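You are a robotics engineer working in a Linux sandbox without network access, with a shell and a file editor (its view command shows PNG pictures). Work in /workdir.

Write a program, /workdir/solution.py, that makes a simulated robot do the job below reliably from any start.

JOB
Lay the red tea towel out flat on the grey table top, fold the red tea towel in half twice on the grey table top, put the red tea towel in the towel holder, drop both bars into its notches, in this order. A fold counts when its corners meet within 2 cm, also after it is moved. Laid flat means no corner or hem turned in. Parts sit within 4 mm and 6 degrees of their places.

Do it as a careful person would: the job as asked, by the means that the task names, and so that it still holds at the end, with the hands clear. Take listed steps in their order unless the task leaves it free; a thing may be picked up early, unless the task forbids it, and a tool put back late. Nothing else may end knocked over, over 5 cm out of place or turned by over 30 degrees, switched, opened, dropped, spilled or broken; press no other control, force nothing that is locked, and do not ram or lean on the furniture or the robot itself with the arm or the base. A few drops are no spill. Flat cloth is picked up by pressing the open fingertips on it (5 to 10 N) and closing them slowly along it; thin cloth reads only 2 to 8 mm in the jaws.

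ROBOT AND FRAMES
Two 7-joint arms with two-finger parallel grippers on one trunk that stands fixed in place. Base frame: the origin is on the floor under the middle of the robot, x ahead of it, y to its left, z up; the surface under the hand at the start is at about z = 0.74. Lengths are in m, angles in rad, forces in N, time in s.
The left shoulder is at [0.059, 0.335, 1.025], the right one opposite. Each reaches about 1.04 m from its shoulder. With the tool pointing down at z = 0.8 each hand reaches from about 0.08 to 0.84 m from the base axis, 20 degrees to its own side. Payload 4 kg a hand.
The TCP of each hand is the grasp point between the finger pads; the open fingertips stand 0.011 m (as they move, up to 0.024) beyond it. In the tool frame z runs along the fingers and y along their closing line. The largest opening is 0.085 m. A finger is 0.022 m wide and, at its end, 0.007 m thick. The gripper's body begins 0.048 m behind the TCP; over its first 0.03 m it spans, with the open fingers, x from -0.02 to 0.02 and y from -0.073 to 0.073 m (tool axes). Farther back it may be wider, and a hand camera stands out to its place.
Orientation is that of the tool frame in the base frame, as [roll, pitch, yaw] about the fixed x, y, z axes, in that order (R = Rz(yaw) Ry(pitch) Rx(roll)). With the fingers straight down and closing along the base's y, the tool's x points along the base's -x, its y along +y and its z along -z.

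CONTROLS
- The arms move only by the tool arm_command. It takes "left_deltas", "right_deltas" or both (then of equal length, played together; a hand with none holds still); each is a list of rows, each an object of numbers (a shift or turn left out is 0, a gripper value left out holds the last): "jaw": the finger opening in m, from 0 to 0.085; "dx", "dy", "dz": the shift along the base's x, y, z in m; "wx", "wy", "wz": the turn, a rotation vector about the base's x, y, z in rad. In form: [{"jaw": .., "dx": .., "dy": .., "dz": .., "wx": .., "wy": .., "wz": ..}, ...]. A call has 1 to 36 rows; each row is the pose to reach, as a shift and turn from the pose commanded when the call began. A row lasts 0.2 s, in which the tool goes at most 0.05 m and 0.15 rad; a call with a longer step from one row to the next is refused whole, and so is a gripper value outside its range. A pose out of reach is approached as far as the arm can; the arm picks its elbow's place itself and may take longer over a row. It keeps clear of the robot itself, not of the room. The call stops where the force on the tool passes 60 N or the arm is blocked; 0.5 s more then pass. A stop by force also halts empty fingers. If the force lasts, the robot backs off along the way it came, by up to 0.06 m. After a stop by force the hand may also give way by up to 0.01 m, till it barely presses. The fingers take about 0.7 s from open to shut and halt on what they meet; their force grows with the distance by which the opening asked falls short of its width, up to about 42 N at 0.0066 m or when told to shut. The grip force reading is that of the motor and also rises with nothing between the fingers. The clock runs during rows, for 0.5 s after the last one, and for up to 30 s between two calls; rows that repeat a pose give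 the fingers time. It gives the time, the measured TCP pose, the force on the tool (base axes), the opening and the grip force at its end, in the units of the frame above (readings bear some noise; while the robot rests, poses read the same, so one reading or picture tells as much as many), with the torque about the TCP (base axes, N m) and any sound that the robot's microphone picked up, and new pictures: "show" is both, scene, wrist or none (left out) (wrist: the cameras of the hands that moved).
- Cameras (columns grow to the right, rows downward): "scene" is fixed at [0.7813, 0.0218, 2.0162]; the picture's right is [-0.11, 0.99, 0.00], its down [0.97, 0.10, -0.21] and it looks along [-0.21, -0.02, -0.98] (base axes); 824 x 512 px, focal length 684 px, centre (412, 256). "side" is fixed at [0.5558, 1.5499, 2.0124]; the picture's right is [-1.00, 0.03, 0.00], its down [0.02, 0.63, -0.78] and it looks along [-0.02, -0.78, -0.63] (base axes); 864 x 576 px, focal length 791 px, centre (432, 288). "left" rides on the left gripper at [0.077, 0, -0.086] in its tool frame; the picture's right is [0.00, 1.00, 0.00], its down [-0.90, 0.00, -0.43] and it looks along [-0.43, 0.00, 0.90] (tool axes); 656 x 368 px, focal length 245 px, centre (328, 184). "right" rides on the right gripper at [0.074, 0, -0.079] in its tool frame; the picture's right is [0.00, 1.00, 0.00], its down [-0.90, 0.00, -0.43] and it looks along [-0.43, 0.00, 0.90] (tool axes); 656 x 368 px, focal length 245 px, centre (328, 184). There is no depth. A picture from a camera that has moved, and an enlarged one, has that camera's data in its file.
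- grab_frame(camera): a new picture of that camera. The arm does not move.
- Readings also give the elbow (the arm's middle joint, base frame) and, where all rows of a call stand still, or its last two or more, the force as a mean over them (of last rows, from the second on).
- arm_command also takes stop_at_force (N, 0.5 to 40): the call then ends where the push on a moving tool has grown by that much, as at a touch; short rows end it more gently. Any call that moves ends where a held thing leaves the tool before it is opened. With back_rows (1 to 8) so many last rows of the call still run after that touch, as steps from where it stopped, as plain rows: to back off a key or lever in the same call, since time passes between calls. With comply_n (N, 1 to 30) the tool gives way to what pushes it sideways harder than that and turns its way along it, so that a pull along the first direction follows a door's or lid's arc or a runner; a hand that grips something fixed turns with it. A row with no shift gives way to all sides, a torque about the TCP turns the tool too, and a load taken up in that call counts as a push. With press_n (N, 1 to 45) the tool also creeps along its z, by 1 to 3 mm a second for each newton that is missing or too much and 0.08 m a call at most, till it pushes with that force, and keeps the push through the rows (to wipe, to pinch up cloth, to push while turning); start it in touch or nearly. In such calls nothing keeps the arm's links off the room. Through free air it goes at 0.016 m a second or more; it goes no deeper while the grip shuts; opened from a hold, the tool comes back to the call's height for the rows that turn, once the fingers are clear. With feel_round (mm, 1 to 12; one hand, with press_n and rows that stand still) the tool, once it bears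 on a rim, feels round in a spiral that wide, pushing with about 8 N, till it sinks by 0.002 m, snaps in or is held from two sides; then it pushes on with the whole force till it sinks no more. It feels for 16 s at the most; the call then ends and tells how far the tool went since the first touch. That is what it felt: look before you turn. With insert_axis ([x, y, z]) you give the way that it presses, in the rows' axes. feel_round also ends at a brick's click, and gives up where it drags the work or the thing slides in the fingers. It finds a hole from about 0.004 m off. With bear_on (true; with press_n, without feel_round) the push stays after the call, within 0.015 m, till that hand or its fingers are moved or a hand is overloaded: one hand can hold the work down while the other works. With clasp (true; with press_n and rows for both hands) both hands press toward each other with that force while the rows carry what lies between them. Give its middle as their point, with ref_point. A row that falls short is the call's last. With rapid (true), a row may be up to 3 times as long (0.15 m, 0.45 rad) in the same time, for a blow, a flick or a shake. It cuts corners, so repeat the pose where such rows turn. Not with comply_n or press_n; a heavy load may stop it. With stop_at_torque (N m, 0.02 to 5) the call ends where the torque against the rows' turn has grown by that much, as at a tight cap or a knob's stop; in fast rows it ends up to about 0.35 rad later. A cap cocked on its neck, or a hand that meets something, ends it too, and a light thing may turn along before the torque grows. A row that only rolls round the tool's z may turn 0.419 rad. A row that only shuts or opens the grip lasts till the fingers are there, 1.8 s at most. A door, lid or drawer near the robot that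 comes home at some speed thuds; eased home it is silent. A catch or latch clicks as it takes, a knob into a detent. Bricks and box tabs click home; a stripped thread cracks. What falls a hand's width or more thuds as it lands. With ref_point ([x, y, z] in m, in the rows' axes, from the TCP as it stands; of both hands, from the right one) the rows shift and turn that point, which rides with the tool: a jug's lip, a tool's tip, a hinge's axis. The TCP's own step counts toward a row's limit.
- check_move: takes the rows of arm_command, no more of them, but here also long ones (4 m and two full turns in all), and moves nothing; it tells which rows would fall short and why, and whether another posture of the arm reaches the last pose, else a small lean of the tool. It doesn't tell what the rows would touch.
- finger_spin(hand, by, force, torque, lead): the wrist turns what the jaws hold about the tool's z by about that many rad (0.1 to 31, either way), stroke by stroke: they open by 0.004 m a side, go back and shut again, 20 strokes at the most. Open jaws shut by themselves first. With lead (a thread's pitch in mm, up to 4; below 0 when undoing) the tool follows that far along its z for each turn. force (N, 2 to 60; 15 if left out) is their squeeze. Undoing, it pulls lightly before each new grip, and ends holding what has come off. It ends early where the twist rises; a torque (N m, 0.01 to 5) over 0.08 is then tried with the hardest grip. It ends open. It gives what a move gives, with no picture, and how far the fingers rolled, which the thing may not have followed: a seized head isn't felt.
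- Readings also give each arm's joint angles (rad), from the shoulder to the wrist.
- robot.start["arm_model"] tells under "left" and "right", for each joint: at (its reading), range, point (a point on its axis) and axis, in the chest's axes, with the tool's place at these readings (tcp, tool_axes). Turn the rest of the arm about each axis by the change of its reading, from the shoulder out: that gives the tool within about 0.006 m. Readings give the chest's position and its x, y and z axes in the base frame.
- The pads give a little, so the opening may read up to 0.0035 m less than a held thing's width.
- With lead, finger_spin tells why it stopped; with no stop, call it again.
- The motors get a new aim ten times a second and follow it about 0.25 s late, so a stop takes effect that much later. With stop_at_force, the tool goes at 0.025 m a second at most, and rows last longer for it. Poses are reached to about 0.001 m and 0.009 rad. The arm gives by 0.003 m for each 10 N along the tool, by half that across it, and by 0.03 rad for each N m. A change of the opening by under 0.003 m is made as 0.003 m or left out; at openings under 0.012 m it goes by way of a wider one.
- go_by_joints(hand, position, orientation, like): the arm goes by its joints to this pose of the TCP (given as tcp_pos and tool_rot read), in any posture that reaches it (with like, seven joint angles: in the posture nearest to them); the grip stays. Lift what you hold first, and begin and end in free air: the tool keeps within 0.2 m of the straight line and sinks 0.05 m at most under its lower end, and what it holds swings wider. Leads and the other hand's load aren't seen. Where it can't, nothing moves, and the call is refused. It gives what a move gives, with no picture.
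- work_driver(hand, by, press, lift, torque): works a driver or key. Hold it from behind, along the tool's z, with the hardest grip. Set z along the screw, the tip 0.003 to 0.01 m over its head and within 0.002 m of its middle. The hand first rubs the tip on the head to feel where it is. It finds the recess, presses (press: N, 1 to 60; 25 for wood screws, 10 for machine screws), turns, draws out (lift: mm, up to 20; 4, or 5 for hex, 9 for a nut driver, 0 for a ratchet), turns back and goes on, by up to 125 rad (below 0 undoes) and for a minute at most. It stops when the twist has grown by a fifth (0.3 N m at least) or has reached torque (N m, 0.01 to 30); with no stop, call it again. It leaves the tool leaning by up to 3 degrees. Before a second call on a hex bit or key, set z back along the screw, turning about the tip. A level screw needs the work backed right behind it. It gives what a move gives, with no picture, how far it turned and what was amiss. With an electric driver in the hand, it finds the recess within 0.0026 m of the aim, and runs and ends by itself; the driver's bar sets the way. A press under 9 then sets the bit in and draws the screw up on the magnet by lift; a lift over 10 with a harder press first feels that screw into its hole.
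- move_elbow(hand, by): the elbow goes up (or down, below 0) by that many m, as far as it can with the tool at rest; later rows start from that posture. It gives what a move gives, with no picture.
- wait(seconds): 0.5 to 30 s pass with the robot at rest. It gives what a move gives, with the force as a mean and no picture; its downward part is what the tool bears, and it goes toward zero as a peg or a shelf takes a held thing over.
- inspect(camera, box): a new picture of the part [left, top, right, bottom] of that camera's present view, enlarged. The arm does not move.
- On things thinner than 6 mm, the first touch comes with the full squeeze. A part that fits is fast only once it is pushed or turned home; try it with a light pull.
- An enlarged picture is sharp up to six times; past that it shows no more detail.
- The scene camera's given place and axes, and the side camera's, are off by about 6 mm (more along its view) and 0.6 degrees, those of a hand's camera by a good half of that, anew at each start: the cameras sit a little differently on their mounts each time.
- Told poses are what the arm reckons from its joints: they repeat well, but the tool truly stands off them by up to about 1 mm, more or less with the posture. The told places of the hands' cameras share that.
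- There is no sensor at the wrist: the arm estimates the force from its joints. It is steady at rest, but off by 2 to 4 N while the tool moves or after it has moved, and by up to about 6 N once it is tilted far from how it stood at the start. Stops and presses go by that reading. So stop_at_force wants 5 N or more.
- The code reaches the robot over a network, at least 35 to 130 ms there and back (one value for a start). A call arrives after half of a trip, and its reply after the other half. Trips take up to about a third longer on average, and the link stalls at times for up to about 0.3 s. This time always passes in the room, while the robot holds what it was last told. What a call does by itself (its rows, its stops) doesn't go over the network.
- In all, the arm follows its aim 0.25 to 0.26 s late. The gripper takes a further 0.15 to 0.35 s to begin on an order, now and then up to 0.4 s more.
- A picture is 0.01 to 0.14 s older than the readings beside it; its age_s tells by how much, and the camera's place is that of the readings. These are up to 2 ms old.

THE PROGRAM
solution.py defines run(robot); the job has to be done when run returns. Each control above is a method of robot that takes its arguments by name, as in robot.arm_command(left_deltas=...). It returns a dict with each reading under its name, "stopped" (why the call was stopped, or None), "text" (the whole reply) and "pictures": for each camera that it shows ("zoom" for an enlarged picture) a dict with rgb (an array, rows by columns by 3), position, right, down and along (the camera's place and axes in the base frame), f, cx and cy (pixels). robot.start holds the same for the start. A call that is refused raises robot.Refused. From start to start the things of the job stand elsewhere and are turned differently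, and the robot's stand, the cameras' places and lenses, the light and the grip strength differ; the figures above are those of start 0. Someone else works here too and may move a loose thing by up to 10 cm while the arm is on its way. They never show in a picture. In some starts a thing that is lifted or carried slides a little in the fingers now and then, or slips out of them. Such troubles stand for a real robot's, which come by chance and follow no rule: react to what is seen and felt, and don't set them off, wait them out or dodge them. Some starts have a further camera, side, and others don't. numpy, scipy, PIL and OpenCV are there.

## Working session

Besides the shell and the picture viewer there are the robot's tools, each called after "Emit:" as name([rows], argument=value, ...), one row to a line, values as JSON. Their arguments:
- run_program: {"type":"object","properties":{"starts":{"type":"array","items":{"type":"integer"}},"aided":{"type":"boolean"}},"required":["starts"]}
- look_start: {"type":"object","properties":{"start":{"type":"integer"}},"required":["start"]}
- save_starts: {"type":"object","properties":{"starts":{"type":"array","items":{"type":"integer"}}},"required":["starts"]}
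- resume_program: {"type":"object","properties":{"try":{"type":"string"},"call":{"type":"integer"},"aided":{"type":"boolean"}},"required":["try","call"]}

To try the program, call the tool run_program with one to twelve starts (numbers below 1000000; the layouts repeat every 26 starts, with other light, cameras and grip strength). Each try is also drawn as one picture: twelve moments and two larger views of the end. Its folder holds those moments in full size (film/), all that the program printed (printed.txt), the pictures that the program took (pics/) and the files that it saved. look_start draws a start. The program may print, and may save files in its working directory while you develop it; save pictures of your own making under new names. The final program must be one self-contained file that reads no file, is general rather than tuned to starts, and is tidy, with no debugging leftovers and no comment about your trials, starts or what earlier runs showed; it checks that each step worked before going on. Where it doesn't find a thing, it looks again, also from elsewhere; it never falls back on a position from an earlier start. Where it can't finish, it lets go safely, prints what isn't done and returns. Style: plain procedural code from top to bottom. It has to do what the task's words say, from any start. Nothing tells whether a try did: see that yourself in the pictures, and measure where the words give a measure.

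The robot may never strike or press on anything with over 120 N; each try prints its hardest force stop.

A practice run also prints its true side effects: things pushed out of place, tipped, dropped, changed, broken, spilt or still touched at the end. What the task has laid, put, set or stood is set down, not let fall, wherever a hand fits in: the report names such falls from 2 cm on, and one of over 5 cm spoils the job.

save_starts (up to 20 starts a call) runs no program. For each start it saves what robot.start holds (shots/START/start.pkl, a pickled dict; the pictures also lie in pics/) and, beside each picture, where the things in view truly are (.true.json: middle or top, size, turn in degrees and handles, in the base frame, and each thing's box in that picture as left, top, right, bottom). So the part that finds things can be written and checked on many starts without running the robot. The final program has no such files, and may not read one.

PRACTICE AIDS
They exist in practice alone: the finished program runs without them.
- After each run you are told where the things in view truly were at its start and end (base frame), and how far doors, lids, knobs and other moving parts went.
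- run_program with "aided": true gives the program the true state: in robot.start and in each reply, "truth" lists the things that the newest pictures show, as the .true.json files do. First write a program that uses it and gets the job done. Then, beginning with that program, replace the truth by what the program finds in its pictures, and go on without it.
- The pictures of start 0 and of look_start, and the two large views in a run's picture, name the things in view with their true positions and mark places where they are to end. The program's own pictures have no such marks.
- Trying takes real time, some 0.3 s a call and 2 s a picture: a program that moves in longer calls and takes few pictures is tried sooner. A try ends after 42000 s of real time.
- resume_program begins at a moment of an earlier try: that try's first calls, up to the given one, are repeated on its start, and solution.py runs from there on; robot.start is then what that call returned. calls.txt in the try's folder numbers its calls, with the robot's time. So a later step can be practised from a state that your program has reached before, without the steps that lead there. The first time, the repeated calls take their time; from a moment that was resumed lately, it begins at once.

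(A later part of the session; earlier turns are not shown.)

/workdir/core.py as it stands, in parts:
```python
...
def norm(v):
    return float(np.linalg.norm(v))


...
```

```bash
cd /workdir; cat cloth.py; cat dev.py; cat solution.py
```

```text
# ---------------------------------------------------------------- handling cloth

def finger_short(jaw):
    """How far the open fingertips stay behind the place of the shut ones."""
    return 0.013 * (jaw / 0.085) ** 2.3


def level_lean(hand, xy, yaw):
    """A lean about the closing line that reaches xy, so that both fingertips meet the table together."""
    return reach_lean(hand, at(xy, 0.0), way=along(yaw), most=0.5)


def level_yaw(hand, xy, closing, **choice):
    """The yaw for a pinch along closing, turned as little as the reach asks."""
    for by in sorted(np.arange(-1.5, 1.51, 0.1), key=abs):
        yaw = pick_yaw(hand, at(xy, 0.0), along(heading(closing) + by), **choice)
        if level_lean(hand, xy, yaw) is not None:
            return yaw
    return pick_yaw(hand, at(xy, 0.0), across(xy - SHOULDER[hand][:2]), **choice)


def camera_over(xy, yaw, height, ahead=0.0):
    """The goal that puts the hand's camera over xy, or so far short of it."""
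    return {"tip": at(xy + along(yaw) * (0.077 - ahead), height), "yaw": yaw, "lean": (0.0, 0.0)}


def side_yaw(hand):
    """The yaw nearest to the present one at which the fingers shut along x."""
    return math.pi / 2 if S[hand]["yaw"] < math.pi - 0.3 * -SIDE[hand] else 1.5 * math.pi


def zone_view(pics):
    table = S["table"]
    return cloth_view(pics, np.array([table["near"] - 0.03, table["middle"] - 0.42]), np.array([table["far"], table["left"] + 0.03]))


def survey(x=None):
    """Looks at the free part of the table with both hands' cameras."""
    table = S["table"]
    x = table["front"] + 0.13 if x is None else x
    goals = {}
    for hand in HANDS:
        yaw = side_yaw(hand)
        goals[hand] = {**camera_over(np.array([x, table["middle"] + SIDE[hand] * 0.165]), yaw, 0.37, 0.09), "jaw": 0.06}
    reply = move(goals, show="wrist")
    pics = [reply["pictures"][h] for h in HANDS]
    view = zone_view(pics)
    show("survey", view, find_tips(view) if view else (), pics=pics); st("survey")
    return view


def close_look(aims):
    """Looks closely at a tip with each hand, (tip, yaw) for each, and gives the tips as seen from there."""
    reply = move({h: {**camera_over(t["point"] + 0.02 * t["inward"], yaw, 0.12, 0.03), "jaw": 0.06} for h, (t, yaw) in aims.items()}, show="wrist")
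    found = {}
    for hand, (tip, _) in aims.items():
        view = cloth_view([reply["pictures"][hand]], tip["point"] - 0.14, tip["point"] + 0.14)
        tips = find_tips(view) if view else []
        show("close" + hand[0], view, tips, pics=[reply["pictures"][hand]])
        tips = [t for t in tips if norm(t["point"] - tip["point"]) < 0.035 and t["inward"] @ tip["inward"] > 0.5]
        if tips:
            found[hand] = min(tips, key=lambda t: norm(t["point"] - tip["point"]))
        elif view is not None and np.min(np.linalg.norm(view["outline"][view["free"]] - tip["point"], axis=1), initial=1.0) < 0.012:
            found[hand] = tip
        else:
            raise Retry("the towel is not where it was")
    return found


def pinch(jobs, push=7, outer=-0.012):
    """Presses open fingers down, the outer one so far inside the cloth's edge, and shuts them. A job is (edge, inward, depth, yaw)."""
    goals, paths = {}, {}
    for hand, (edge, inward, depth, yaw) in jobs.items():
        gap = depth - outer
        closing = across(along(yaw)) * np.sign(across(along(yaw)) @ inward)
        xy = edge + inward * depth - closing * gap / 2
        lean = level_lean(hand, xy, yaw)
        lean = reach_lean(hand, at(xy, 0.0)) if lean is None else lean
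        if lean is None:
            raise Retry("out of reach")
        low = 0.007 - finger_short(gap) + 0.011 * math.sin(norm(lean))
        goals[hand] = [{"tip": at(xy, 0.06), "yaw": yaw, "lean": lean, "jaw": gap}, {"tip": at(xy, 0.018)}, {"tip": at(xy, low)}]
        paths[hand] = [{"jaw": gap * k, "shift": np.r_[closing * gap * (1 - k) / 2, 0.0]} for k in [1.0] * 5 + list(np.linspace(1, 0, 8)[1:]) + [0.0]]
    move(goals, speed=0.18)
    reply = play({h: [{**S[h], "jaw": row["jaw"], "tip": S[h]["tip"] + row["shift"]} for row in path] for h, path in paths.items()}, press_n=push)
    for h in jobs: jaws(h, "shut")
    st("shut")
    check_hold(*jobs, least=0.0015)


def check_hold(*hands, least=0.0005):
    for hand in hands:
        if width(hand) < least:
            raise Retry("the %s hand is empty" % hand)


def let_go(hands=HANDS, jaw=0.04):
    """Opens the hands where they are and lifts them clear."""
    move({h: [{"jaw": jaw}, {}, {}, {}, {"tip": at(S[h]["tip"], max(0.1, S[h]["tip"][2] - TOP))}] for h in hands})


def put_down():
    """Lowers whatever cloth is still held to the table, and lets go."""
    table = S["table"]
    goals = {h: {"tip": at([table["front"] + 0.15, table["middle"] + SIDE[h] * 0.15], 0.05), "lean": (0.0, 0.0)}
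             for h in HANDS if S[h]["jaw"] == 0.0 and width(h) > 0.0005 and S[h]["tip"][2] > TOP + 0.06}
    if len(goals) == 1:
        free = OTHER[next(iter(goals))]
        move({free: {"tip": at([table["front"] + 0.1, table["middle"] + SIDE[free] * 0.25], max(0.2, S[free]["tip"][2] - TOP))}})
    if goals:
        move(goals)
    let_go()


def pull_taut(most):
    """Draws the hands apart along y until the cloth pulls; gives the span."""
    span = abs(S["left"]["tip"][1] - S["right"]["tip"][1])
    if most > span:
        move({h: {"tip": S[h]["tip"] + [0.0, SIDE[h] * (most - span) / 2, 0.0]} for h in HANDS}, speed=0.025, stop_at_force=5)
    check_hold(*HANDS)
    return norm(tip_of("left") - tip_of("right"))


def pair(x, height, span, y=None, **more):
    """Goals for two hands that hold a line along y."""
    y = S["table"]["middle"] if y is None else y
    return {h: {"tip": at([x, y + SIDE[h] * span / 2], height), **more} for h in HANDS}


def together(*pairs):
    return {h: [p[h] for p in pairs] for h in HANDS}


def take_tip(hand, tip):
    """Pinches a tip of the towel along its middle line."""
    tip = close_look({hand: (tip, level_yaw(hand, tip["point"], tip["inward"]))})[hand]
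    pinch({hand: (tip["point"], tip["inward"], 0.038 if tip["clean"] else 0.042, level_yaw(hand, tip["point"], tip["inward"]))})


def take_ends(ends):
    """Pinches both ends of a hem, (tip, direction of the hem) for each hand. Gives the yaws that lay the hem along y."""
    def job(hand, tip, way):
        hem, side = sorted(tip["edges"], key=lambda e: -e @ way)
        point, inward = (tip["point"] + 0.011 * side, hem) if tip["clean"] else (tip["point"], unit(tip["inward"] + 0.5 * way))
        by = wrap(heading([0.0, -SIDE[hand]]) - heading(way))
        return (point, inward, 0.034 if tip["clean"] else 0.042, level_yaw(hand, point, inward, near=math.pi - by)), by

    tips = close_look({h: (tip, job(h, tip, way)[0][3]) for h, (tip, way) in ends.items()})
    jobs = {h: job(h, tips[h], way) for h, (_, way) in ends.items()}
    pinch({h: j for h, (j, _) in jobs.items()})
    return {h: j[3] + by for h, (j, by) in jobs.items()}


def lay_hem(yaws, toward):
    """Lets the towel hang from the taut hem and lays it down, drawing it away from the robot or toward it."""
    front = S["table"]["front"]
    way, end = (-1.0, front + 0.005) if toward else (1.0, front + SHORT - 0.005)
    span = min(norm(S["left"]["tip"] - S["right"]["tip"]), LONG - 0.06) - 0.015
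    rise = {h: {"tip": at(S[h]["tip"], 0.06)} for h in HANDS}
    hang = pair(front + 0.17, 0.39, span, lean=(0.0, 0.0))
    for hand in HANDS:
        hang[hand]["yaw"] = yaws[hand]
    move(together(rise, hang))
    span = pull_taut(LONG) - 0.005
    log("hem span", span); st("taut")
    move(pair(end - way * 0.44, 0.37, span), speed=0.18, hold=3)
    move(together(pair(end - way * 0.29, 0.3, span), pair(end - way * 0.03, 0.035, span), pair(end, 0.02, span), pair(end, 0.007, span)), speed=0.18)
    check_hold(*HANDS); st("laid")
    let_go()


def spread_by_gravity(view, tips):
    """Hangs the towel from one tip, takes the corner that hung lowest, and lays out the line between the two."""
    table = S["table"]
    front, middle = table["front"], table["middle"]
    tip = max(tips, key=lambda t: 0.3 * t["clean"] + t["plain"] - t["bulk"] + 4 * norm(t["point"] - view["middle"]) + 2 * t["point"][0])
    first = min(HANDS, key=lambda h: norm(tip["point"] - SHOULDER[h][:2]))
    second, side = OTHER[first], SIDE[first]
    move({second: {"tip": at([front + 0.08, -side * max(-side * tip["point"][1] + 0.3, -side * middle + 0.25)], 0.3)}})
    take_tip(first, tip)
    spot = np.array([front + 0.15, middle - side * 0.13])
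    outward = unit(spot - SHOULDER[first][:2])
    move({first: [{"tip": at(S[first]["tip"], 0.15), "lean": (0.0, 0.0)}, {"tip": at(spot, 0.65), "yaw": heading(outward) + math.pi, "lean": outward}],
          second: {"tip": at([front + 0.08, middle - side * 0.38], 0.3)}}, hold=2)
    check_hold(first); st("hang")
    yaw = S[second]["yaw"]
    reply = move({first: [{"tip": at(spot, 0.61)}, {"tip": at(spot + [0.0, side * 0.16], 0.54)},
                          {"tip": at(spot + [0.0, side * 0.42], 0.3), "yaw": math.pi, "lean": (0.0, 0.0)}],
                  second: [{}, {}, camera_over(spot + [0.0, side * 0.1], yaw, 0.33, 0.08)]}, show="wrist")
    check_hold(first); st("strip")
    view = zone_view([reply["pictures"][second]])
    tips = find_tips(view) if view else []
    show("strip", view, tips, pics=[reply["pictures"][second]])
    if not tips:
        raise Retry("no free end")
    take_tip(second, max(tips, key=lambda t: norm(t["point"] - S[first]["tip"][:2])))
    hang = pair(front - 0.02, 0.33, 0.4, lean=(0.0, 0.0))
    hang[second]["yaw"] = pick_yaw(second, hang[second]["tip"], [0.0, 1.0])
    move({first: [{}, hang[first]], second: [{"tip": at(S[second]["tip"], 0.08)}, hang[second]]})
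    span = pull_taut(0.6) - 0.008
    log("diagonal span", span); st("taut")
    move(together(pair(front - 0.05, 0.3, span), pair(front + 0.08, 0.23, span), pair(front + 0.28, 0.03, span), pair(front + 0.3, 0.012, span)), speed=0.2)
    check_hold(*HANDS); st("two peaks")
    let_go()


def long_hem(tips, avoid=None):
    """The two ends of a long hem that runs straight from a flat corner, as {hand: (tip, direction)}; None if there is none."""
    best = None
    for tip in tips:
        for end, run in zip(tip["ends"], tip["runs"]) if tip["clean"] else ():
            way = unit(end - tip["point"])
            others = [t for t in tips if 0.4 < (t["point"] - tip["point"]) @ way < LONG + 0.03 and abs((t["point"] - tip["point"]) @ across(way)) < 0.06]
            if others and run > 0.12:
                other = max(others, key=lambda t: (t["point"] - tip["point"]) @ way + t["clean"])
            elif run > 0.4:
                other = {"point": end, "inward": unit(tip["inward"] - 2 * way * (tip["inward"] @ way)), "edges": (-way, -way), "clean": False}
            else:
                continue
            way = unit(other["point"] - tip["point"])
            middle = (tip["point"] + other["point"]) / 2
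            score = norm(other["point"] - tip["point"]) + 0.2 * run + 0.3 * other["clean"] + (0.5 * abs(middle[0] - avoid) if avoid else 0.0)
            if abs(way[1]) > 0.45 and (best is None or score > best[0]):
                best = (score, sorted([(tip, way), (other, -way)], key=lambda e: -e[0]["point"][1]))
    return dict(zip(HANDS, best[1])) if best else None


def flat_corners(view, tips):
    """The four corners in turn if the towel lies flat at its full size, else None."""
    corners = [t for t in tips if t["clean"]]
    if len(corners) != 4 or len(tips) != 4:
        return None
    points = np.array([t["point"] for t in corners])
    sides = np.sort(np.linalg.norm(points - np.roll(points, 1, 0), axis=1))
    log("sides", sides, "area", view["area"])
    full = sides[0] > SHORT - 0.012 and sides[2] > LONG - 0.014 and view["area"] > 0.96 * LONG * SHORT
    return corners if full else None


def lay_flat():
    """Works on the towel until it lies flat with its long hems along y; gives its corners."""
    held = None
    for _ in range(P["rounds"]):
        try:
            view = survey()
            tips = find_tips(view)
            corners = flat_corners(view, tips)
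            if corners:
                return corners
            ends = long_hem(tips, held)
            if ends:
                toward = view["middle"][0] > np.mean([t["point"][0] for t, _ in ends.values()])
                log("hem", toward, [(t["point"].round(3).tolist(), t["clean"]) for t, _ in ends.values()])
                lay_hem(take_ends(ends), toward)
                held = S["left"]["tip"][0]
            else:
                held = None
                spread_by_gravity(view, tips)
        except Retry as why:
            log("again:", why)
            put_down()
    survey()
    raise Trouble("the towel does not lie flat")


# ---------------------------------------------------------------- folding

def carry_over(targets, land):
    """Carries the held edge in a ridge-shaped path to the targets, and lets it go there."""
    goals = {}
    for hand, target in targets.items():
        start = S[hand]["tip"][:2]
        span = norm(target - start)
        goals[hand] = [{"tip": at(start + (target - start) * part, max(span * rise, land)), "lean": (0.0, 0.0)}
                       for part, rise in ((0.12, 0.2), (0.5, 0.5), (0.88, 0.17), (1.0, 0.0))]
    move(goals, speed=0.15)
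    for h in targets: jaws(h, "over")
    st("over")
    check_hold(*targets)


def first_fold(corners):
    """Lays the near long hem on the far one."""
    corners = sorted(corners, key=lambda t: t["point"][0])
    near, far = (dict(zip(HANDS, sorted(two, key=lambda t: -t["point"][1]))) for two in (corners[:2], corners[2:]))
    way = unit(near["left"]["point"] - near["right"]["point"])
    take_hem({h: (near[h], -SIDE[h] * way) for h in HANDS})
    ahead = -across(way)
    carry_over({h: far[h]["point"] - SIDE[h] * 0.014 * way - ahead * (P["hem"] - P["over1"]) for h in HANDS}, P["land1"])
    move({h: [{"jaw": P["open1"]}, {}, {}, {}] for h in HANDS})
    for h in HANDS: jaws(h, "open")
    st("open")
    move({h: [{"tip": S[h]["tip"] + np.r_[ahead * P["sweep1"], 0.0]}, {"tip": S[h]["tip"] + np.r_[ahead * P["sweep1"], 0.08]}] for h in HANDS}, speed=0.1)


def outline_box(view):
    """The rectangle that fits the outline: its middle, its long direction (to the left), its length and its breadth."""
    line = view["outline"]
    angle = math.radians(cv2.minAreaRect(line.astype(np.float32))[2])
    way = max((along(angle), across(along(angle))), key=lambda w: abs(w[1]))
    way = way * np.sign(way[1])
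    u, v = line @ way, line @ across(way)
    ends = []
    for a, b in ((u, v), (v, u)):
        inner = np.abs(b - (b.min() + b.max()) / 2) < 0.4 * np.ptp(b)
        ends.append([np.median(a[inner & (s * (a - (a.min() + a.max()) / 2) > 0)]) for s in (-1, 1)])
    return np.mean(ends[0]) * way + np.mean(ends[1]) * across(way), way, np.ptp(ends[0]), np.ptp(ends[1])


def second_fold(view):
    """Lays the left end of the folded towel on its right end."""
    middle, way, length, breadth = outline_box(view)
    log("box", middle, way, length, breadth)
    edge, target = middle + way * length / 2, middle - way * (length / 2 - P["side"] + P["over2"])
    hand = "left" if middle[1] > -0.03 else "right"
    move({OTHER[hand]: {"tip": at([0.4, middle[1] - SIDE[hand] * 0.45], 0.3)}})
    pinch({hand: (edge, -way, P["side"], level_yaw(hand, edge, way, near=math.pi))}, push=P["push2"], outer=P["outer2"])
    carry_over({hand: target}, P["land2"])
    move({hand: [{"jaw": P["open2"]}, {}, {}, {}]})
    jaws(hand, "open"); st("open")
    move({hand: [{"tip": S[hand]["tip"] + np.r_[-way * P["sweep2"], 0.0]}, {"tip": S[hand]["tip"] + np.r_[-way * P["sweep2"], 0.08]}]}, speed=0.1)
    return hand
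import time, pickle, os, re
T0=time.time()
START=int(re.search(r'start(\d+)',os.getcwd()).group(1)) if 'start' in os.getcwd() else -1
def log(*a):
    with open('log.txt','a') as f: print(*[np.round(x,3).tolist() if isinstance(x,np.ndarray) else round(x,4) if isinstance(x,float) else x for x in a],file=f)
def begin(robot):
    S['robot']=robot; note(robot.start)
    for h in HANDS: read_hand(h)
    S['cams']=dict(robot.start.get('pictures') or {})
def cam(name):
    if name not in S['cams']:
        S['cams'][name]=note(S['robot'].grab_frame(camera=name))['pictures'][name]
    return S['cams'][name]
def thing(name,key=None):
    return [t for t in S['truth'] if t['name']==name and (key is None or key in t)]
def tc(): return np.array(thing('red tea towel')[0]['own_corners'])
def st(tag):
    n=S['now']; t=thing('red tea towel') if 'truth' in S else None
    log(f"[{tag}] t={n['time_s']} real={time.time()-T0:.0f}", *(f"{h[0]}:{np.round(tip_of(h),3).tolist()} y{math.degrees(S[h]['yaw']):.0f} w={n[h+'_width']} F={n[h+'_contact_force']}" for h in HANDS))
    if t and tag[0]!='_': log('      ',t[0]['own_corners'],t[0]['lies_open'],t[0]['top_z'], {k:v for k,v in t[0].items() if k not in ('name','centre','corners','top_z','own_corners','lies_open','box')} or '')
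NS=[0]
def keep(tag,rgb):
    NS[0]+=1; cv2.imwrite(f'v{NS[0]:02d}_{tag}.jpg',np.clip(rgb,0,255).astype(np.uint8)[...,::-1],[cv2.IMWRITE_JPEG_QUALITY,90])
def zoom(name,c,r,tag=None):
    if name=='side' and 'side' not in S['cams']: name='scene'
    pic=cam(name); u=project(pic,c); k=pic['f']*r/((np.array(c)-pic['position'])@pic['along']); h,w=pic['rgb'].shape[:2]
    b=[max(0,u[0]-k*w/h),max(0,u[1]-k),min(w,u[0]+k*w/h),min(h,u[1]+k)]
    try: p=note(S['robot'].inspect(camera=name,box=[int(x) for x in b]))['pictures']['zoom']
    except Exception as e: log('zoom failed',e); return None
    if tag: keep(tag,p['rgb'])
    return p
def snap(name,tag=None):
    p=note(S['robot'].grab_frame(camera=name))['pictures'][name]
    if tag: keep(tag,p['rgb'])
    return p
def draw(view,tips=(),marks=()):
    im=np.ascontiguousarray(np.clip(view['rgb'],0,255).astype(np.uint8)); im[~view['known']]//=3
    P=lambda p:tuple(int(round(x)) for x in ((np.asarray(p)[:2]-view['low'])/view['cell'])[::-1])
    for p,f in zip(view['outline'][::2],view['free'][::2]): cv2.circle(im,P(p),0,(0,255,0) if f else (255,0,255))
    for t in tips:
        for e in t['edges']: cv2.line(im,P(t['point']),P(t['point']+0.03*e),(0,0,255),1)
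        cv2.putText(im,f"{math.degrees(t['angle']):.0f} b{t['blunt']*1000:.0f} w{t['weave']:.1f} {t['runs'][0]*100:.0f}/{t['runs'][1]*100:.0f}",(min(P(t['point'])[0],im.shape[1]-140),P(t['point'])[1]),0,0.45,(0,255,255) if t['clean'] else (255,255,0),1)
    for m in marks: cv2.circle(im,P(m),4,(0,255,255),1)
    return im
def show(tag,view,tips=(),marks=(),pics=None):
    if view is None: log('no view',tag); return
    if 'truth' in S and thing('red tea towel'): marks=list(marks)+list(tc())
    keep(tag,draw(view,tips,marks))
    if pics: pickle.dump((pics,S.get('truth')),open(f'v{NS[0]:02d}_{tag}.pkl','wb'))
def jaws(h,tag):
    if not P.get('jaws'): return
    p=note(S['robot'].inspect(camera=h,box=[228,150,428,262]))['pictures']['zoom']; keep(tag+h[0],p['rgb'])
P=dict(hem=0.034,over1=0.0,land1=0.012,open1=0.04,sweep1=0.0,side=0.035,over2=0.0,push2=8,land2=0.018,open2=0.05,sweep2=0.0,jaws=0,rounds=4)
def set_table(tb):
    near=tb[0]-0.345
    S['table']=dict(near=near,far=tb[0]+0.345,left=tb[1]+0.499,middle=tb[1]+0.183,front=max(near+0.035,0.37))
def gaps():
    c=tc(); return np.round([norm(c[i]-c[j]) for i,j in ((0,1),(3,2),(0,3),(1,2),(0,2),(1,3))],3)
for f in ('core','cloth','dev'): exec(open(f'/workdir/{f}.py').read())
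def run(robot):
    begin(robot); st('start'); set_table(thing('grey table top')[0]['top'])
    try: lay_flat(); log('FLAT')
    except Trouble as e: log(e)
```

```bash
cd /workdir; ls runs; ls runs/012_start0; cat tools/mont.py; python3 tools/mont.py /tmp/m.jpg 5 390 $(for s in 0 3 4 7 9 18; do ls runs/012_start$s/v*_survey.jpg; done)
```

```text
002_start0
003_start0
004_start1
004_start10
004_start11
004_start12
004_start2
004_start3
004_start4
004_start5
004_start6
004_start7
004_start8
004_start9
005_start11
005_start18
005_start3
005_start5
005_start7
005_start9
006_start11
007_start11
008_start11
009_start11
010_start11
011_start11
012_start0
012_start18
012_start3
012_start4
012_start7
012_start9
calls.txt
film
film.png
log.txt
pics
printed.txt
solution.py
v01_survey.jpg
v01_survey.pkl
v02_closel.jpg
v02_closel.pkl
v03_strip.jpg
v03_strip.pkl
v04_closer.jpg
v04_closer.pkl
v05_survey.jpg
v05_survey.pkl
v06_closel.jpg
v06_closel.pkl
v07_strip.jpg
v07_strip.pkl
v08_closer.jpg
v08_closer.pkl
v09_survey.jpg
v09_survey.pkl
v10_closer.jpg
v10_closer.pkl
v11_strip.jpg
v11_strip.pkl
v12_closel.jpg
v12_closel.pkl
v13_survey.jpg
v13_survey.pkl
v14_closel.jpg
v14_closel.pkl
v15_closer.jpg
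v15_closer.pkl
v16_survey.jpg
v16_survey.pkl
import sys
from PIL import Image, ImageDraw
out, cols, w = sys.argv[1], int(sys.argv[2]), int(sys.argv[3])
ims=[]
for f in sys.argv[4:]:
    im=Image.open(f).convert('RGB'); im=im.resize((w,int(im.height*w/im.width)),Image.LANCZOS)
    ImageDraw.Draw(im).text((3,3),'/'.join(f.split('/')[-3:]),fill=(255,255,0)); ims.append(im)
rows=[ims[i:i+cols] for i in range(0,len(ims),cols)]
W=Image.new('RGB',(w*cols,sum(max(i.height for i in r) for r in rows))); y=0
for r in rows:
    for k,i in enumerate(r): W.paste(i,(k*w,y))
    y+=max(i.height for i in r)
W.save(out)
```

View /tmp/m.jpg

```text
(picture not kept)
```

```bash
cd /workdir; python3 tools/mont.py /tmp/m.jpg 5 390 $(for s in 0 3 4 7 9 18; do ls runs/012_start$s/v*_strip.jpg; done); cat runs/012_start18/calls.txt | cut -c1-110 | tail -50
```

```text
1 3.2 s arm_command
2 5.5 s arm_command
3 8.0 s arm_command
4 9.8 s arm_command
5 13.0 s arm_command
6 17.0 s arm_command
7 21.0 s arm_command
8 24.5 s arm_command
9 26.4 s arm_command
10 30.4 s arm_command
11 33.5 s arm_command
12 36.3 s arm_command
13 38.8 s arm_command
14 42.0 s arm_command
15 43.6 s arm_command
16 46.8 s arm_command
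17 48.6 s arm_command
18 51.9 s arm_command
19 57.0 s arm_command
20 61.1 s arm_command
21 64.1 s arm_command
22 66.0 s arm_command
23 69.2 s arm_command
24 71.8 s arm_command
25 76.0 s arm_command
26 80.6 s arm_command
27 83.0 s arm_command
28 86.1 s arm_command
29 90.4 s arm_command
30 92.6 s arm_command
31 95.8 s arm_command
32 99.4 s arm_command
33 101.3 s arm_command
34 104.2 s arm_command
35 109.5 s arm_command
36 113.0 s arm_command
37 116.7 s arm_command
38 120.7 s arm_command
39 123.3 s arm_command
40 127.0 s arm_command
41 129.9 s arm_command
42 131.8 s arm_command
43 134.7 s arm_command
44 139.2 s arm_command
45 143.0 s arm_command
46 147.8 s arm_command
```

View /tmp/m.jpg

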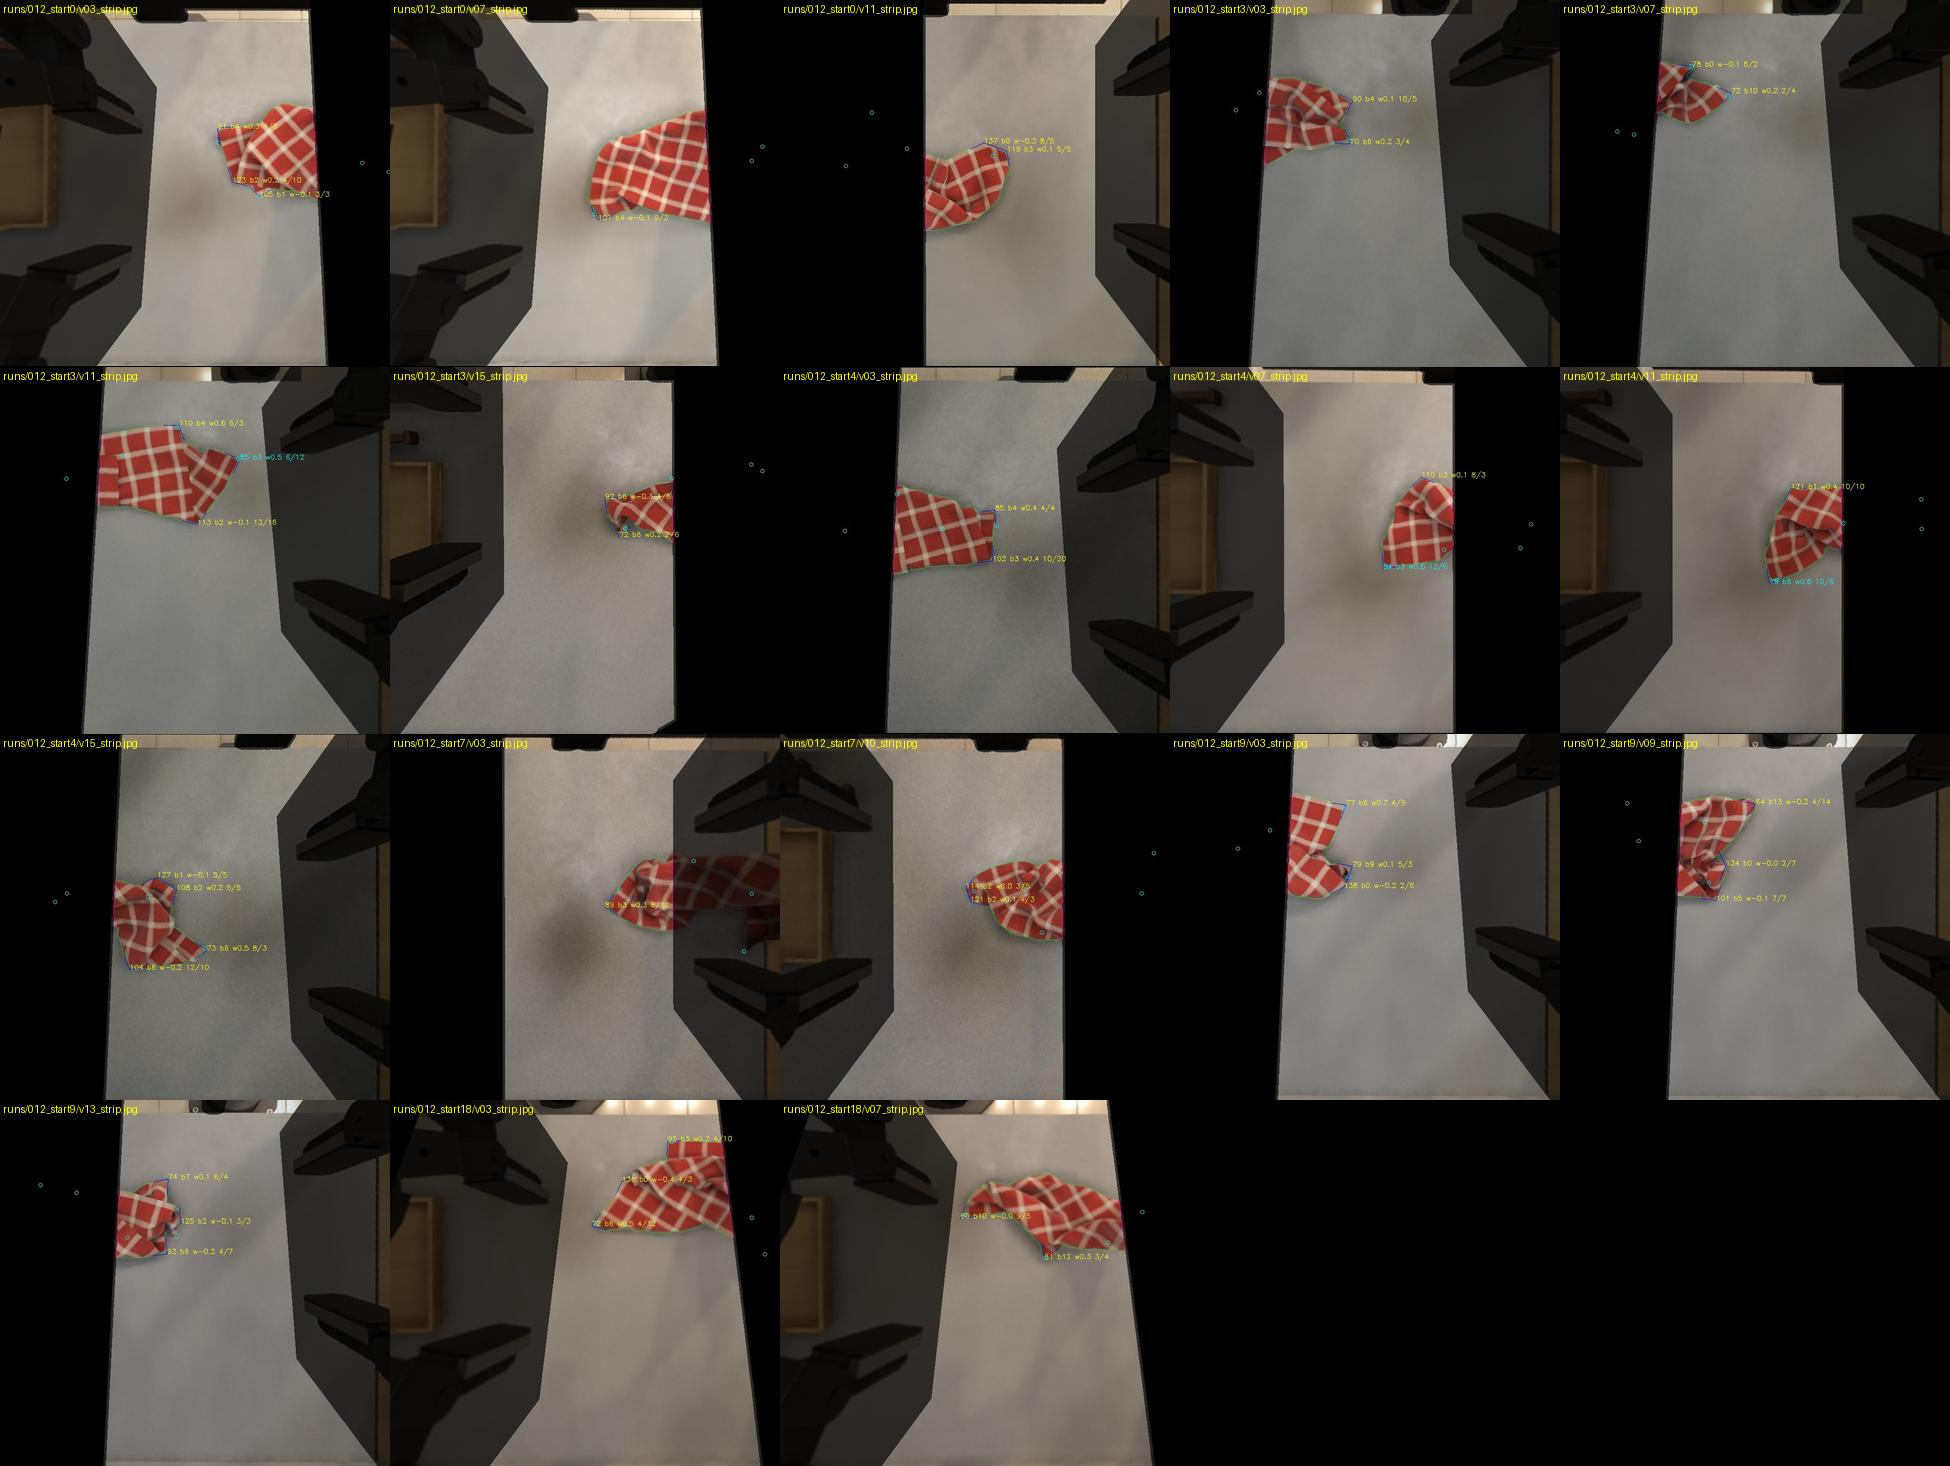

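```bash
cd /workdir; tail -42 runs/012_start18/log.txt | cut -c1-220; grep -h "shut" runs/012_start*/log.txt | cut -c1-150 | head -12; grep -A1 -h survey runs/008_start11/log.txt | cut -c1-200
```

```text
[shut] t=51.9 real=286 l:[0.599, 0.423, 0.743] y159 w=0.0017 F=[2.1, 1.6, 7.7] r:[0.548, -0.041, 1.04] y270 w=0.0605 F=[-1.0, 0.5, 0.4]
       [[0.587, -0.107, 0.741], [0.527, 0.128, 0.741], [0.604, 0.423, 0.742], [0.662, 0.222, 0.741]] 0.33 0.768 
[hang] t=57.0 real=317 l:[0.616, 0.079, 1.385] y155 w=0.0017 F=[2.6, -1.3, 0.2] r:[0.548, -0.171, 1.04] y270 w=0.0605 F=[-1.0, 1.8, -0.8]
       [[0.615, 0.02, 0.813], [0.697, 0.095, 0.923], [0.621, 0.078, 1.389], [0.682, 0.047, 1.106]] 0.07 1.402 
[strip] t=61.1 real=344 l:[0.618, 0.499, 1.041] y180 w=0.0017 F=[-0.4, 0.0, 0.8] r:[0.618, 0.18, 1.069] y270 w=0.0605 F=[-2.4, 2.8, -0.1]
       [[0.629, 0.153, 0.741], [0.713, 0.31, 0.754], [0.623, 0.5, 1.039], [0.683, 0.433, 0.757]] 0.19 1.053 
[shut] t=69.2 real=399 l:[0.618, 0.499, 1.041] y180 w=0.0017 F=[-0.1, 2.3, -0.5] r:[0.611, 0.179, 0.743] y217 w=0.002 F=[2.0, -1.0, 7.0]
       [[0.604, 0.174, 0.758], [0.713, 0.311, 0.754], [0.623, 0.5, 1.039], [0.683, 0.434, 0.756]] 0.19 1.053 
   off left 0.0176 stopped in row 18 (left hand): the force on the tool changed by as much as was asked; the commanded pose now lies on the row's line, as far along as the tool got []
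   off right 0.0197 stopped in row 18 (left hand): the force on the tool changed by as much as was asked; the commanded pose now lies on the row's line, as far along as the tool got []
diagonal span 0.5547
[taut] t=76.0 real=450 l:[0.449, 0.491, 1.069] y180 w=0.0017 F=[0.1, -1.7, -0.4] r:[0.445, -0.072, 1.064] y180 w=0.002 F=[-0.3, 1.1, -0.2]
       [[0.437, -0.072, 1.08], [0.431, 0.102, 0.797], [0.454, 0.492, 1.068], [0.456, 0.314, 0.821]] 0.17 1.082 
[two peaks] t=80.6 real=483 l:[0.768, 0.487, 0.752] y180 w=0.0017 F=[0.8, 0.6, 0.4] r:[0.768, -0.068, 0.752] y181 w=0.002 F=[-1.7, 1.1, 0.9]
       [[0.759, -0.069, 0.768], [0.512, 0.094, 0.743], [0.773, 0.488, 0.751], [0.564, 0.312, 0.76]] 0.55 0.768 
[survey] t=86.1 real=504 l:[0.598, 0.361, 1.11] y90 w=0.0609 F=[0.5, 1.8, -0.1] r:[0.598, 0.058, 1.11] y270 w=0.0598 F=[-1.6, 1.2, -0.3]
       [[0.812, -0.069, 0.757], [0.512, 0.094, 0.743], [0.776, 0.505, 0.746], [0.564, 0.312, 0.76]] 0.56 0.768 
hem True [([0.801, 0.511], False), ([0.509, 0.088], np.True_)]
[shut] t=95.8 real=533 l:[0.768, 0.474, 0.742] y171 w=0.0017 F=[1.9, 1.1, 7.0] r:[0.537, 0.117, 0.742] y149 w=0.0024 F=[-0.4, -1.0, 6.0]
       [[0.811, -0.068, 0.741], [0.532, 0.12, 0.742], [0.773, 0.475, 0.754], [0.558, 0.31, 0.76]] 0.56 0.768 
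   off left 0.0291 stopped in row 7 (left hand): the force on the tool changed by as much as was asked; the commanded pose now lies on the row's line, as far along as the tool got []
   off right 0.0297 stopped in row 7 (left hand): the force on the tool changed by as much as was asked; the commanded pose now lies on the row's line, as far along as the tool got []
hem span 0.4363
[taut] t=101.3 real=576 l:[0.636, 0.428, 1.124] y205 w=0.0017 F=[1.4, -3.7, -1.5] r:[0.635, -0.013, 1.124] y184 w=0.0024 F=[-1.8, 2.9, 0.3]
       [[0.64, -0.044, 0.822], [0.63, -0.014, 1.123], [0.641, 0.432, 1.135], [0.632, 0.431, 0.83]] 0.14 1.146 
[laid] t=109.5 real=642 l:[0.474, 0.427, 0.747] y206 w=0.0017 F=[3.1, -1.4, -0.4] r:[0.473, -0.009, 0.75] y184 w=0.0024 F=[-4.7, 3.7, 8.8]
       [[0.789, -0.041, 0.741], [0.469, -0.01, 0.746], [0.474, 0.43, 0.759], [0.736, 0.416, 0.748]] 0.84 0.776 
[survey] t=116.7 real=667 l:[0.598, 0.386, 1.11] y270 w=0.0595 F=[1.5, 0.3, -1.0] r:[0.598, 0.058, 1.11] y270 w=0.0605 F=[-2.0, 1.3, 0.2]
       [[0.789, -0.041, 0.741], [0.446, -0.021, 0.742], [0.456, 0.451, 0.741], [0.736, 0.416, 0.748]] 0.88 0.767 
hem True [([0.451, 0.452], np.True_), ([0.442, -0.026], False)]
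[shut] t=127.0 real=703 l:[0.463, 0.423, 0.742] y179 w=0.002 F=[1.4, 0.7, 6.0] r:[0.467, 0.017, 0.742] y147 w=0.002 F=[-0.5, -1.3, 8.4]
       [[0.789, -0.041, 0.741], [0.467, 0.016, 0.742], [0.459, 0.424, 0.751], [0.734, 0.418, 0.746]] 0.86 0.767 
   off left 0.0325 stopped in row 7 (left hand): the force on the tool changed by as much as was asked; the commanded pose now lies on the row's line, as far along as the tool got []
   off right 0.0323 stopped in row 7 (left hand): the force on the tool changed by as much as was asked; the commanded pose now lies on the row's line, as far along as the tool got []
hem span 0.4303
[taut] t=131.8 real=737 l:[0.637, 0.426, 1.127] y180 w=0.002 F=[1.2, -0.6, -0.7] r:[0.636, -0.009, 1.124] y149 w=0.002 F=[-0.6, 2.8, -0.5]
       [[0.621, -0.038, 0.815], [0.636, -0.01, 1.124], [0.633, 0.427, 1.136], [0.632, 0.433, 0.841]] 0.13 1.152 
[laid] t=139.2 real=794 l:[0.473, 0.425, 0.747] y180 w=0.002 F=[-1.1, -1.5, -0.8] r:[0.473, -0.006, 0.75] y149 w=0.002 F=[-2.8, 0.0, 6.0]
       [[0.768, -0.042, 0.741], [0.473, -0.007, 0.75], [0.466, 0.425, 0.754], [0.746, 0.425, 0.741]] 0.87 0.774 
[survey] t=147.8 real=817 l:[0.597, 0.362, 1.111] y90 w=0.0598 F=[1.7, 0.4, -1.8] r:[0.598, 0.031, 1.11] y90 w=0.0598 F=[-1.8, 1.1, -1.4]
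       [[0.768, -0.042, 0.741], [0.456, -0.02, 0.741], [0.456, 0.447, 0.743], [0.747, 0.425, 0.741]] 0.9 0.772 
the towel does not lie flat
[shut] t=11.8 real=39 l:[0.564, 0.191, 0.742] y138 w=0.0026 F=[1.6, 1.5, 6.2] r:[0.45, -0.086, 1.04] y270 w=0.0604 F=[-0.2, 0.0, -1.3]
[shut] t=26.9 real=149 l:[0.52, 0.499, 1.04] y180 w=0.0023 F=[1.7, 0.8, -0.2] r:[0.485, 0.249, 0.745] y320 w=0.0043 F=[0.9, 0.2, 10.5]
[shut] t=54.0 real=293 l:[0.691, 0.433, 0.741] y191 w=0.0023 F=[0.2, 0.6, 7.6] r:[0.45, -0.041, 1.04] y270 w=0.0604 F=[-0.2, -1.0, -0.9]
[shut] t=69.5 real=396 l:[0.52, 0.499, 1.04] y180 w=0.0023 F=[0.3, -0.2, -0.3] r:[0.599, 0.219, 0.744] y245 w=0.0023 F=[1.3, 0.4, 7.7]
[shut] t=96.8 real=530 l:[0.45, 0.459, 1.04] y90 w=0.0604 F=[0.4, -0.5, 0.8] r:[0.713, 0.001, 0.742] y204 w=0.0023 F=[0.5, -1.6, 7.2]
[shut] t=113.5 real=657 l:[0.529, 0.2, 0.741] y41 w=0.0033 F=[-1.0, -0.1, 7.9] r:[0.521, -0.081, 1.04] y180 w=0.0023 F=[1.0, 0.4, -1.0]
[shut] t=142.3 real=812 l:[0.47, 0.268, 0.741] y212 w=0.0023 F=[0.0, 0.7, 6.5] r:[0.674, -0.051, 0.743] y237 w=0.0076 F=[0.9, 1.0, 7.4]
[shut] t=13.0 real=37 l:[0.634, 0.118, 0.741] y145 w=0.002 F=[-0.4, -2.6, 5.5] r:[0.549, -0.217, 1.04] y270 w=0.0605 F=[-0.8, 1.1, 0.1]
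[shut] t=30.4 real=185 l:[0.617, 0.498, 1.04] y180 w=0.002 F=[1.0, -0.1, 0.3] r:[0.643, 0.233, 0.744] y191 w=0.0014 F=[-2.8, -1.3, 6.5]
[shut] t=51.9 real=286 l:[0.599, 0.423, 0.743] y159 w=0.0017 F=[2.1, 1.6, 7.7] r:[0.548, -0.041, 1.04] y270 w=0.0605 F=[-1.0, 0.5, 0.4]
[shut] t=69.2 real=399 l:[0.618, 0.499, 1.041] y180 w=0.0017 F=[-0.1, 2.3, -0.5] r:[0.611, 0.179, 0.743] y217 w=0.002 F=[2.0, -1.0, 7.0]
[shut] t=95.8 real=533 l:[0.768, 0.474, 0.742] y171 w=0.0017 F=[1.9, 1.1, 7.0] r:[0.537, 0.117, 0.742] y149 w=0.0024 F=[-0.4, -1.0, 6.0]
[survey] t=81.1 real=10 l:[0.5, 0.011, 1.11] y90 w=0.0604 F=[0.1, -1.5, 0.7] r:[0.5, -0.294, 1.11] y270 w=0.06 F=[0.1, -0.9, 0.4]
       [[0.752, -0.384, 0.75], [0.433, -0.329, 0.741], [0.533, 0.156, 0.741], [0.779, 0.104, 0.746]] 0.83 0.766 
--
[survey] t=107.7 real=157 l:[0.5, 0.01, 1.112] y90 w=0.0604 F=[-0.4, -0.8, 0.9] r:[0.499, -0.293, 1.11] y270 w=0.0604 F=[0.0, -1.3, 0.2]
       [[0.689, -0.4, 0.756], [0.375, -0.388, 0.741], [0.384, 0.102, 0.741], [0.716, 0.095, 0.746]] 0.93 0.756 
--
[survey] t=125.6 real=242 l:[0.619, 0.011, 1.11] y90 w=0.06 F=[-1.5, -2.9, 0.3] r:[0.619, -0.293, 1.109] y270 w=0.0604 F=[-0.1, -1.1, -0.1]
       [[0.698, -0.399, 0.751], [0.686, -0.399, 0.761], [0.719, 0.085, 0.757], [0.719, 0.096, 0.745]] 0.48 0.761 
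--
[survey] t=149.5 real=337 l:[0.619, 0.012, 1.111] y90 w=0.06 F=[0.0, -1.3, 0.6] r:[0.62, -0.293, 1.11] y270 w=0.0608 F=[0.7, -1.3, 1.1]
       [[0.7, -0.398, 0.746], [0.693, -0.397, 0.76], [0.68, -0.373, 0.744], [0.716, -0.198, 0.746]] 0.27 0.77 
```

```bash
mkdir -p /tmp/w; cat > /tmp/w/chain.py <<'E'
import numpy as np, cv2
def sim(rows,L,damp=1.0,mu=0.4,lag=0.15,N=24,dt=0.002):
    rows=np.array(rows,float); T=0.2*(len(rows)-1)+0.6; l=L/N
    p=rows[0]+np.c_[np.zeros(N+1),-l*np.arange(N+1)]; p[:,1]=np.maximum(p[:,1],0); v=np.zeros_like(p); h=rows[0].copy(); out=[]; land=None
    ts=0.2*np.arange(len(rows))
    for k in range(int(T/dt)):
        t=k*dt; aim=np.array([np.interp(t-(0.25-lag),ts,rows[:,i]) for i in (0,1)]); h+=(aim-h)*dt/lag
        v[:,1]-=9.81*dt; v*=1-damp*dt; q=p+v*dt; q[0]=h
        d=q[1:]-q[:-1]
        for it in range(3):
            d=q[1:]-q[:-1]; n=np.linalg.norm(d,axis=1); u=d/n[:,None]
            w=np.ones(N+1); w[0]=0
            A=np.diag(w[:-1]+w[1:]); off=-np.sum(u[1:]*u[:-1],1); A+=np.diag(off,1)+np.diag(off,-1)
            lam=np.linalg.solve(A+1e-9*np.eye(N),n-l)
            q[:-1]+=w[:-1,None]*u*lam[:,None]; q[1:]-=u*lam[:,None]
            pen=np.maximum(-q[:,1],0); q[:,1]+=pen
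            q[:,0]-=np.clip(q[:,0]-p[:,0],-mu*pen,mu*pen)
        v=(q-p)/dt; p=q
        if land is None and p[:,1].min()<1e-4:
            e=p[-1]-p[-5]; land=(t,p[-1,0],np.degrees(np.arctan2(-e[0],-e[1])),v[-1,0])
        if k%50==0: out.append(p.copy())
    return out,land
def draw(out,ox=0.5):
    im=np.full((330,620,3),255,np.uint8)
    for i,p in enumerate(out):
        c=cv2.applyColorMap(np.uint8([[255*i/len(out)]]),cv2.COLORMAP_JET)[0,0].tolist()
        cv2.polylines(im,[np.int32(np.c_[(p[:,0]+ox)*450,320-p[:,1]*450])],False,c,1,cv2.LINE_AA)
    for x in np.arange(-0.4,0.9,0.1): cv2.line(im,(int((x+ox)*450),320),(int((x+ox)*450),329),(0,0,0),1+(abs(x)<0.01))
    return im
if __name__=='__main__':
    R={'hem A':([(0.3,.39),(0.2,.39),(0.09,.39),(0.09,.33),(0.17,.22),(0.25,.11),(0.31,.04),(0.34,.02)],0.33),
       'hem B':([(0.3,.39),(0.21,.39),(0.12,.38),(0.14,.27),(0.22,.16),(0.28,.08),(0.33,.03),(0.35,.02)],0.33),
       'hem C':([(0.3,.37),(0.2,.37),(0.1,.37),(0.16,.28),(0.24,.17),(0.29,.08),(0.33,.03),(0.35,.02)],0.33),
       'strip':([(0.36,.66),(0.27,.66),(0.17,.66),(0.10,.65),(0.14,.55),(0.22,.44),(0.31,.35),(0.38,.3),(0.42,.3)],0.58)}
    ims=[]
    for k,(rows,L) in R.items():
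        row=[]
        for damp,lag in ((0.3,0.15),(2,0.15),(1,0.07)):
            out,land=sim(rows,L,damp,lag=lag); print(k,damp,lag,np.round(land,2),np.round(out[-1][-1],3)); row.append(draw(out))
        ims.append(np.hstack(row))
    cv2.imwrite('/tmp/m.jpg',np.vstack(ims))
E
python3 /tmp/w/chain.py
```

```text
hem A 0.3 0.15 [ 9.60e-01 -5.00e-02  4.21e+01 -2.00e-02] [0.045 0.   ]
hem A 2 0.15 [ 0.84  0.03 18.73 -0.63] [0.04 0.  ]
hem A 1 0.07 [ 1.   -0.06 54.83  0.37] [0.03 0.  ]
hem B 0.3 0.15 [ 0.71  0.1   3.03 -0.66] [0.084 0.   ]
hem B 2 0.15 [ 0.71  0.15 -9.06 -0.2 ] [0.103 0.   ]
hem B 1 0.07 [ 0.74  0.11  1.12 -0.71] [0.108 0.   ]
hem C 0.3 0.15 [ 9.100e-01 -1.000e-02  7.203e+01  1.600e-01] [0.059 0.   ]
hem C 2 0.15 [ 0.71  0.13 -8.88 -0.39] [0.09 0.  ]
hem C 1 0.07 [ 0.75  0.07  4.33 -0.82] [0.05 0.  ]
strip 0.3 0.15 [ 1.08 -0.07 27.38 -0.35] [0.101 0.   ]
strip 2 0.15 [ 0.97  0.09 -0.43 -0.58] [0.13 0.  ]
strip 1 0.07 [ 1.030e+00 -1.000e-02  1.251e+01 -6.100e-01] [0.12 0.  ]
```

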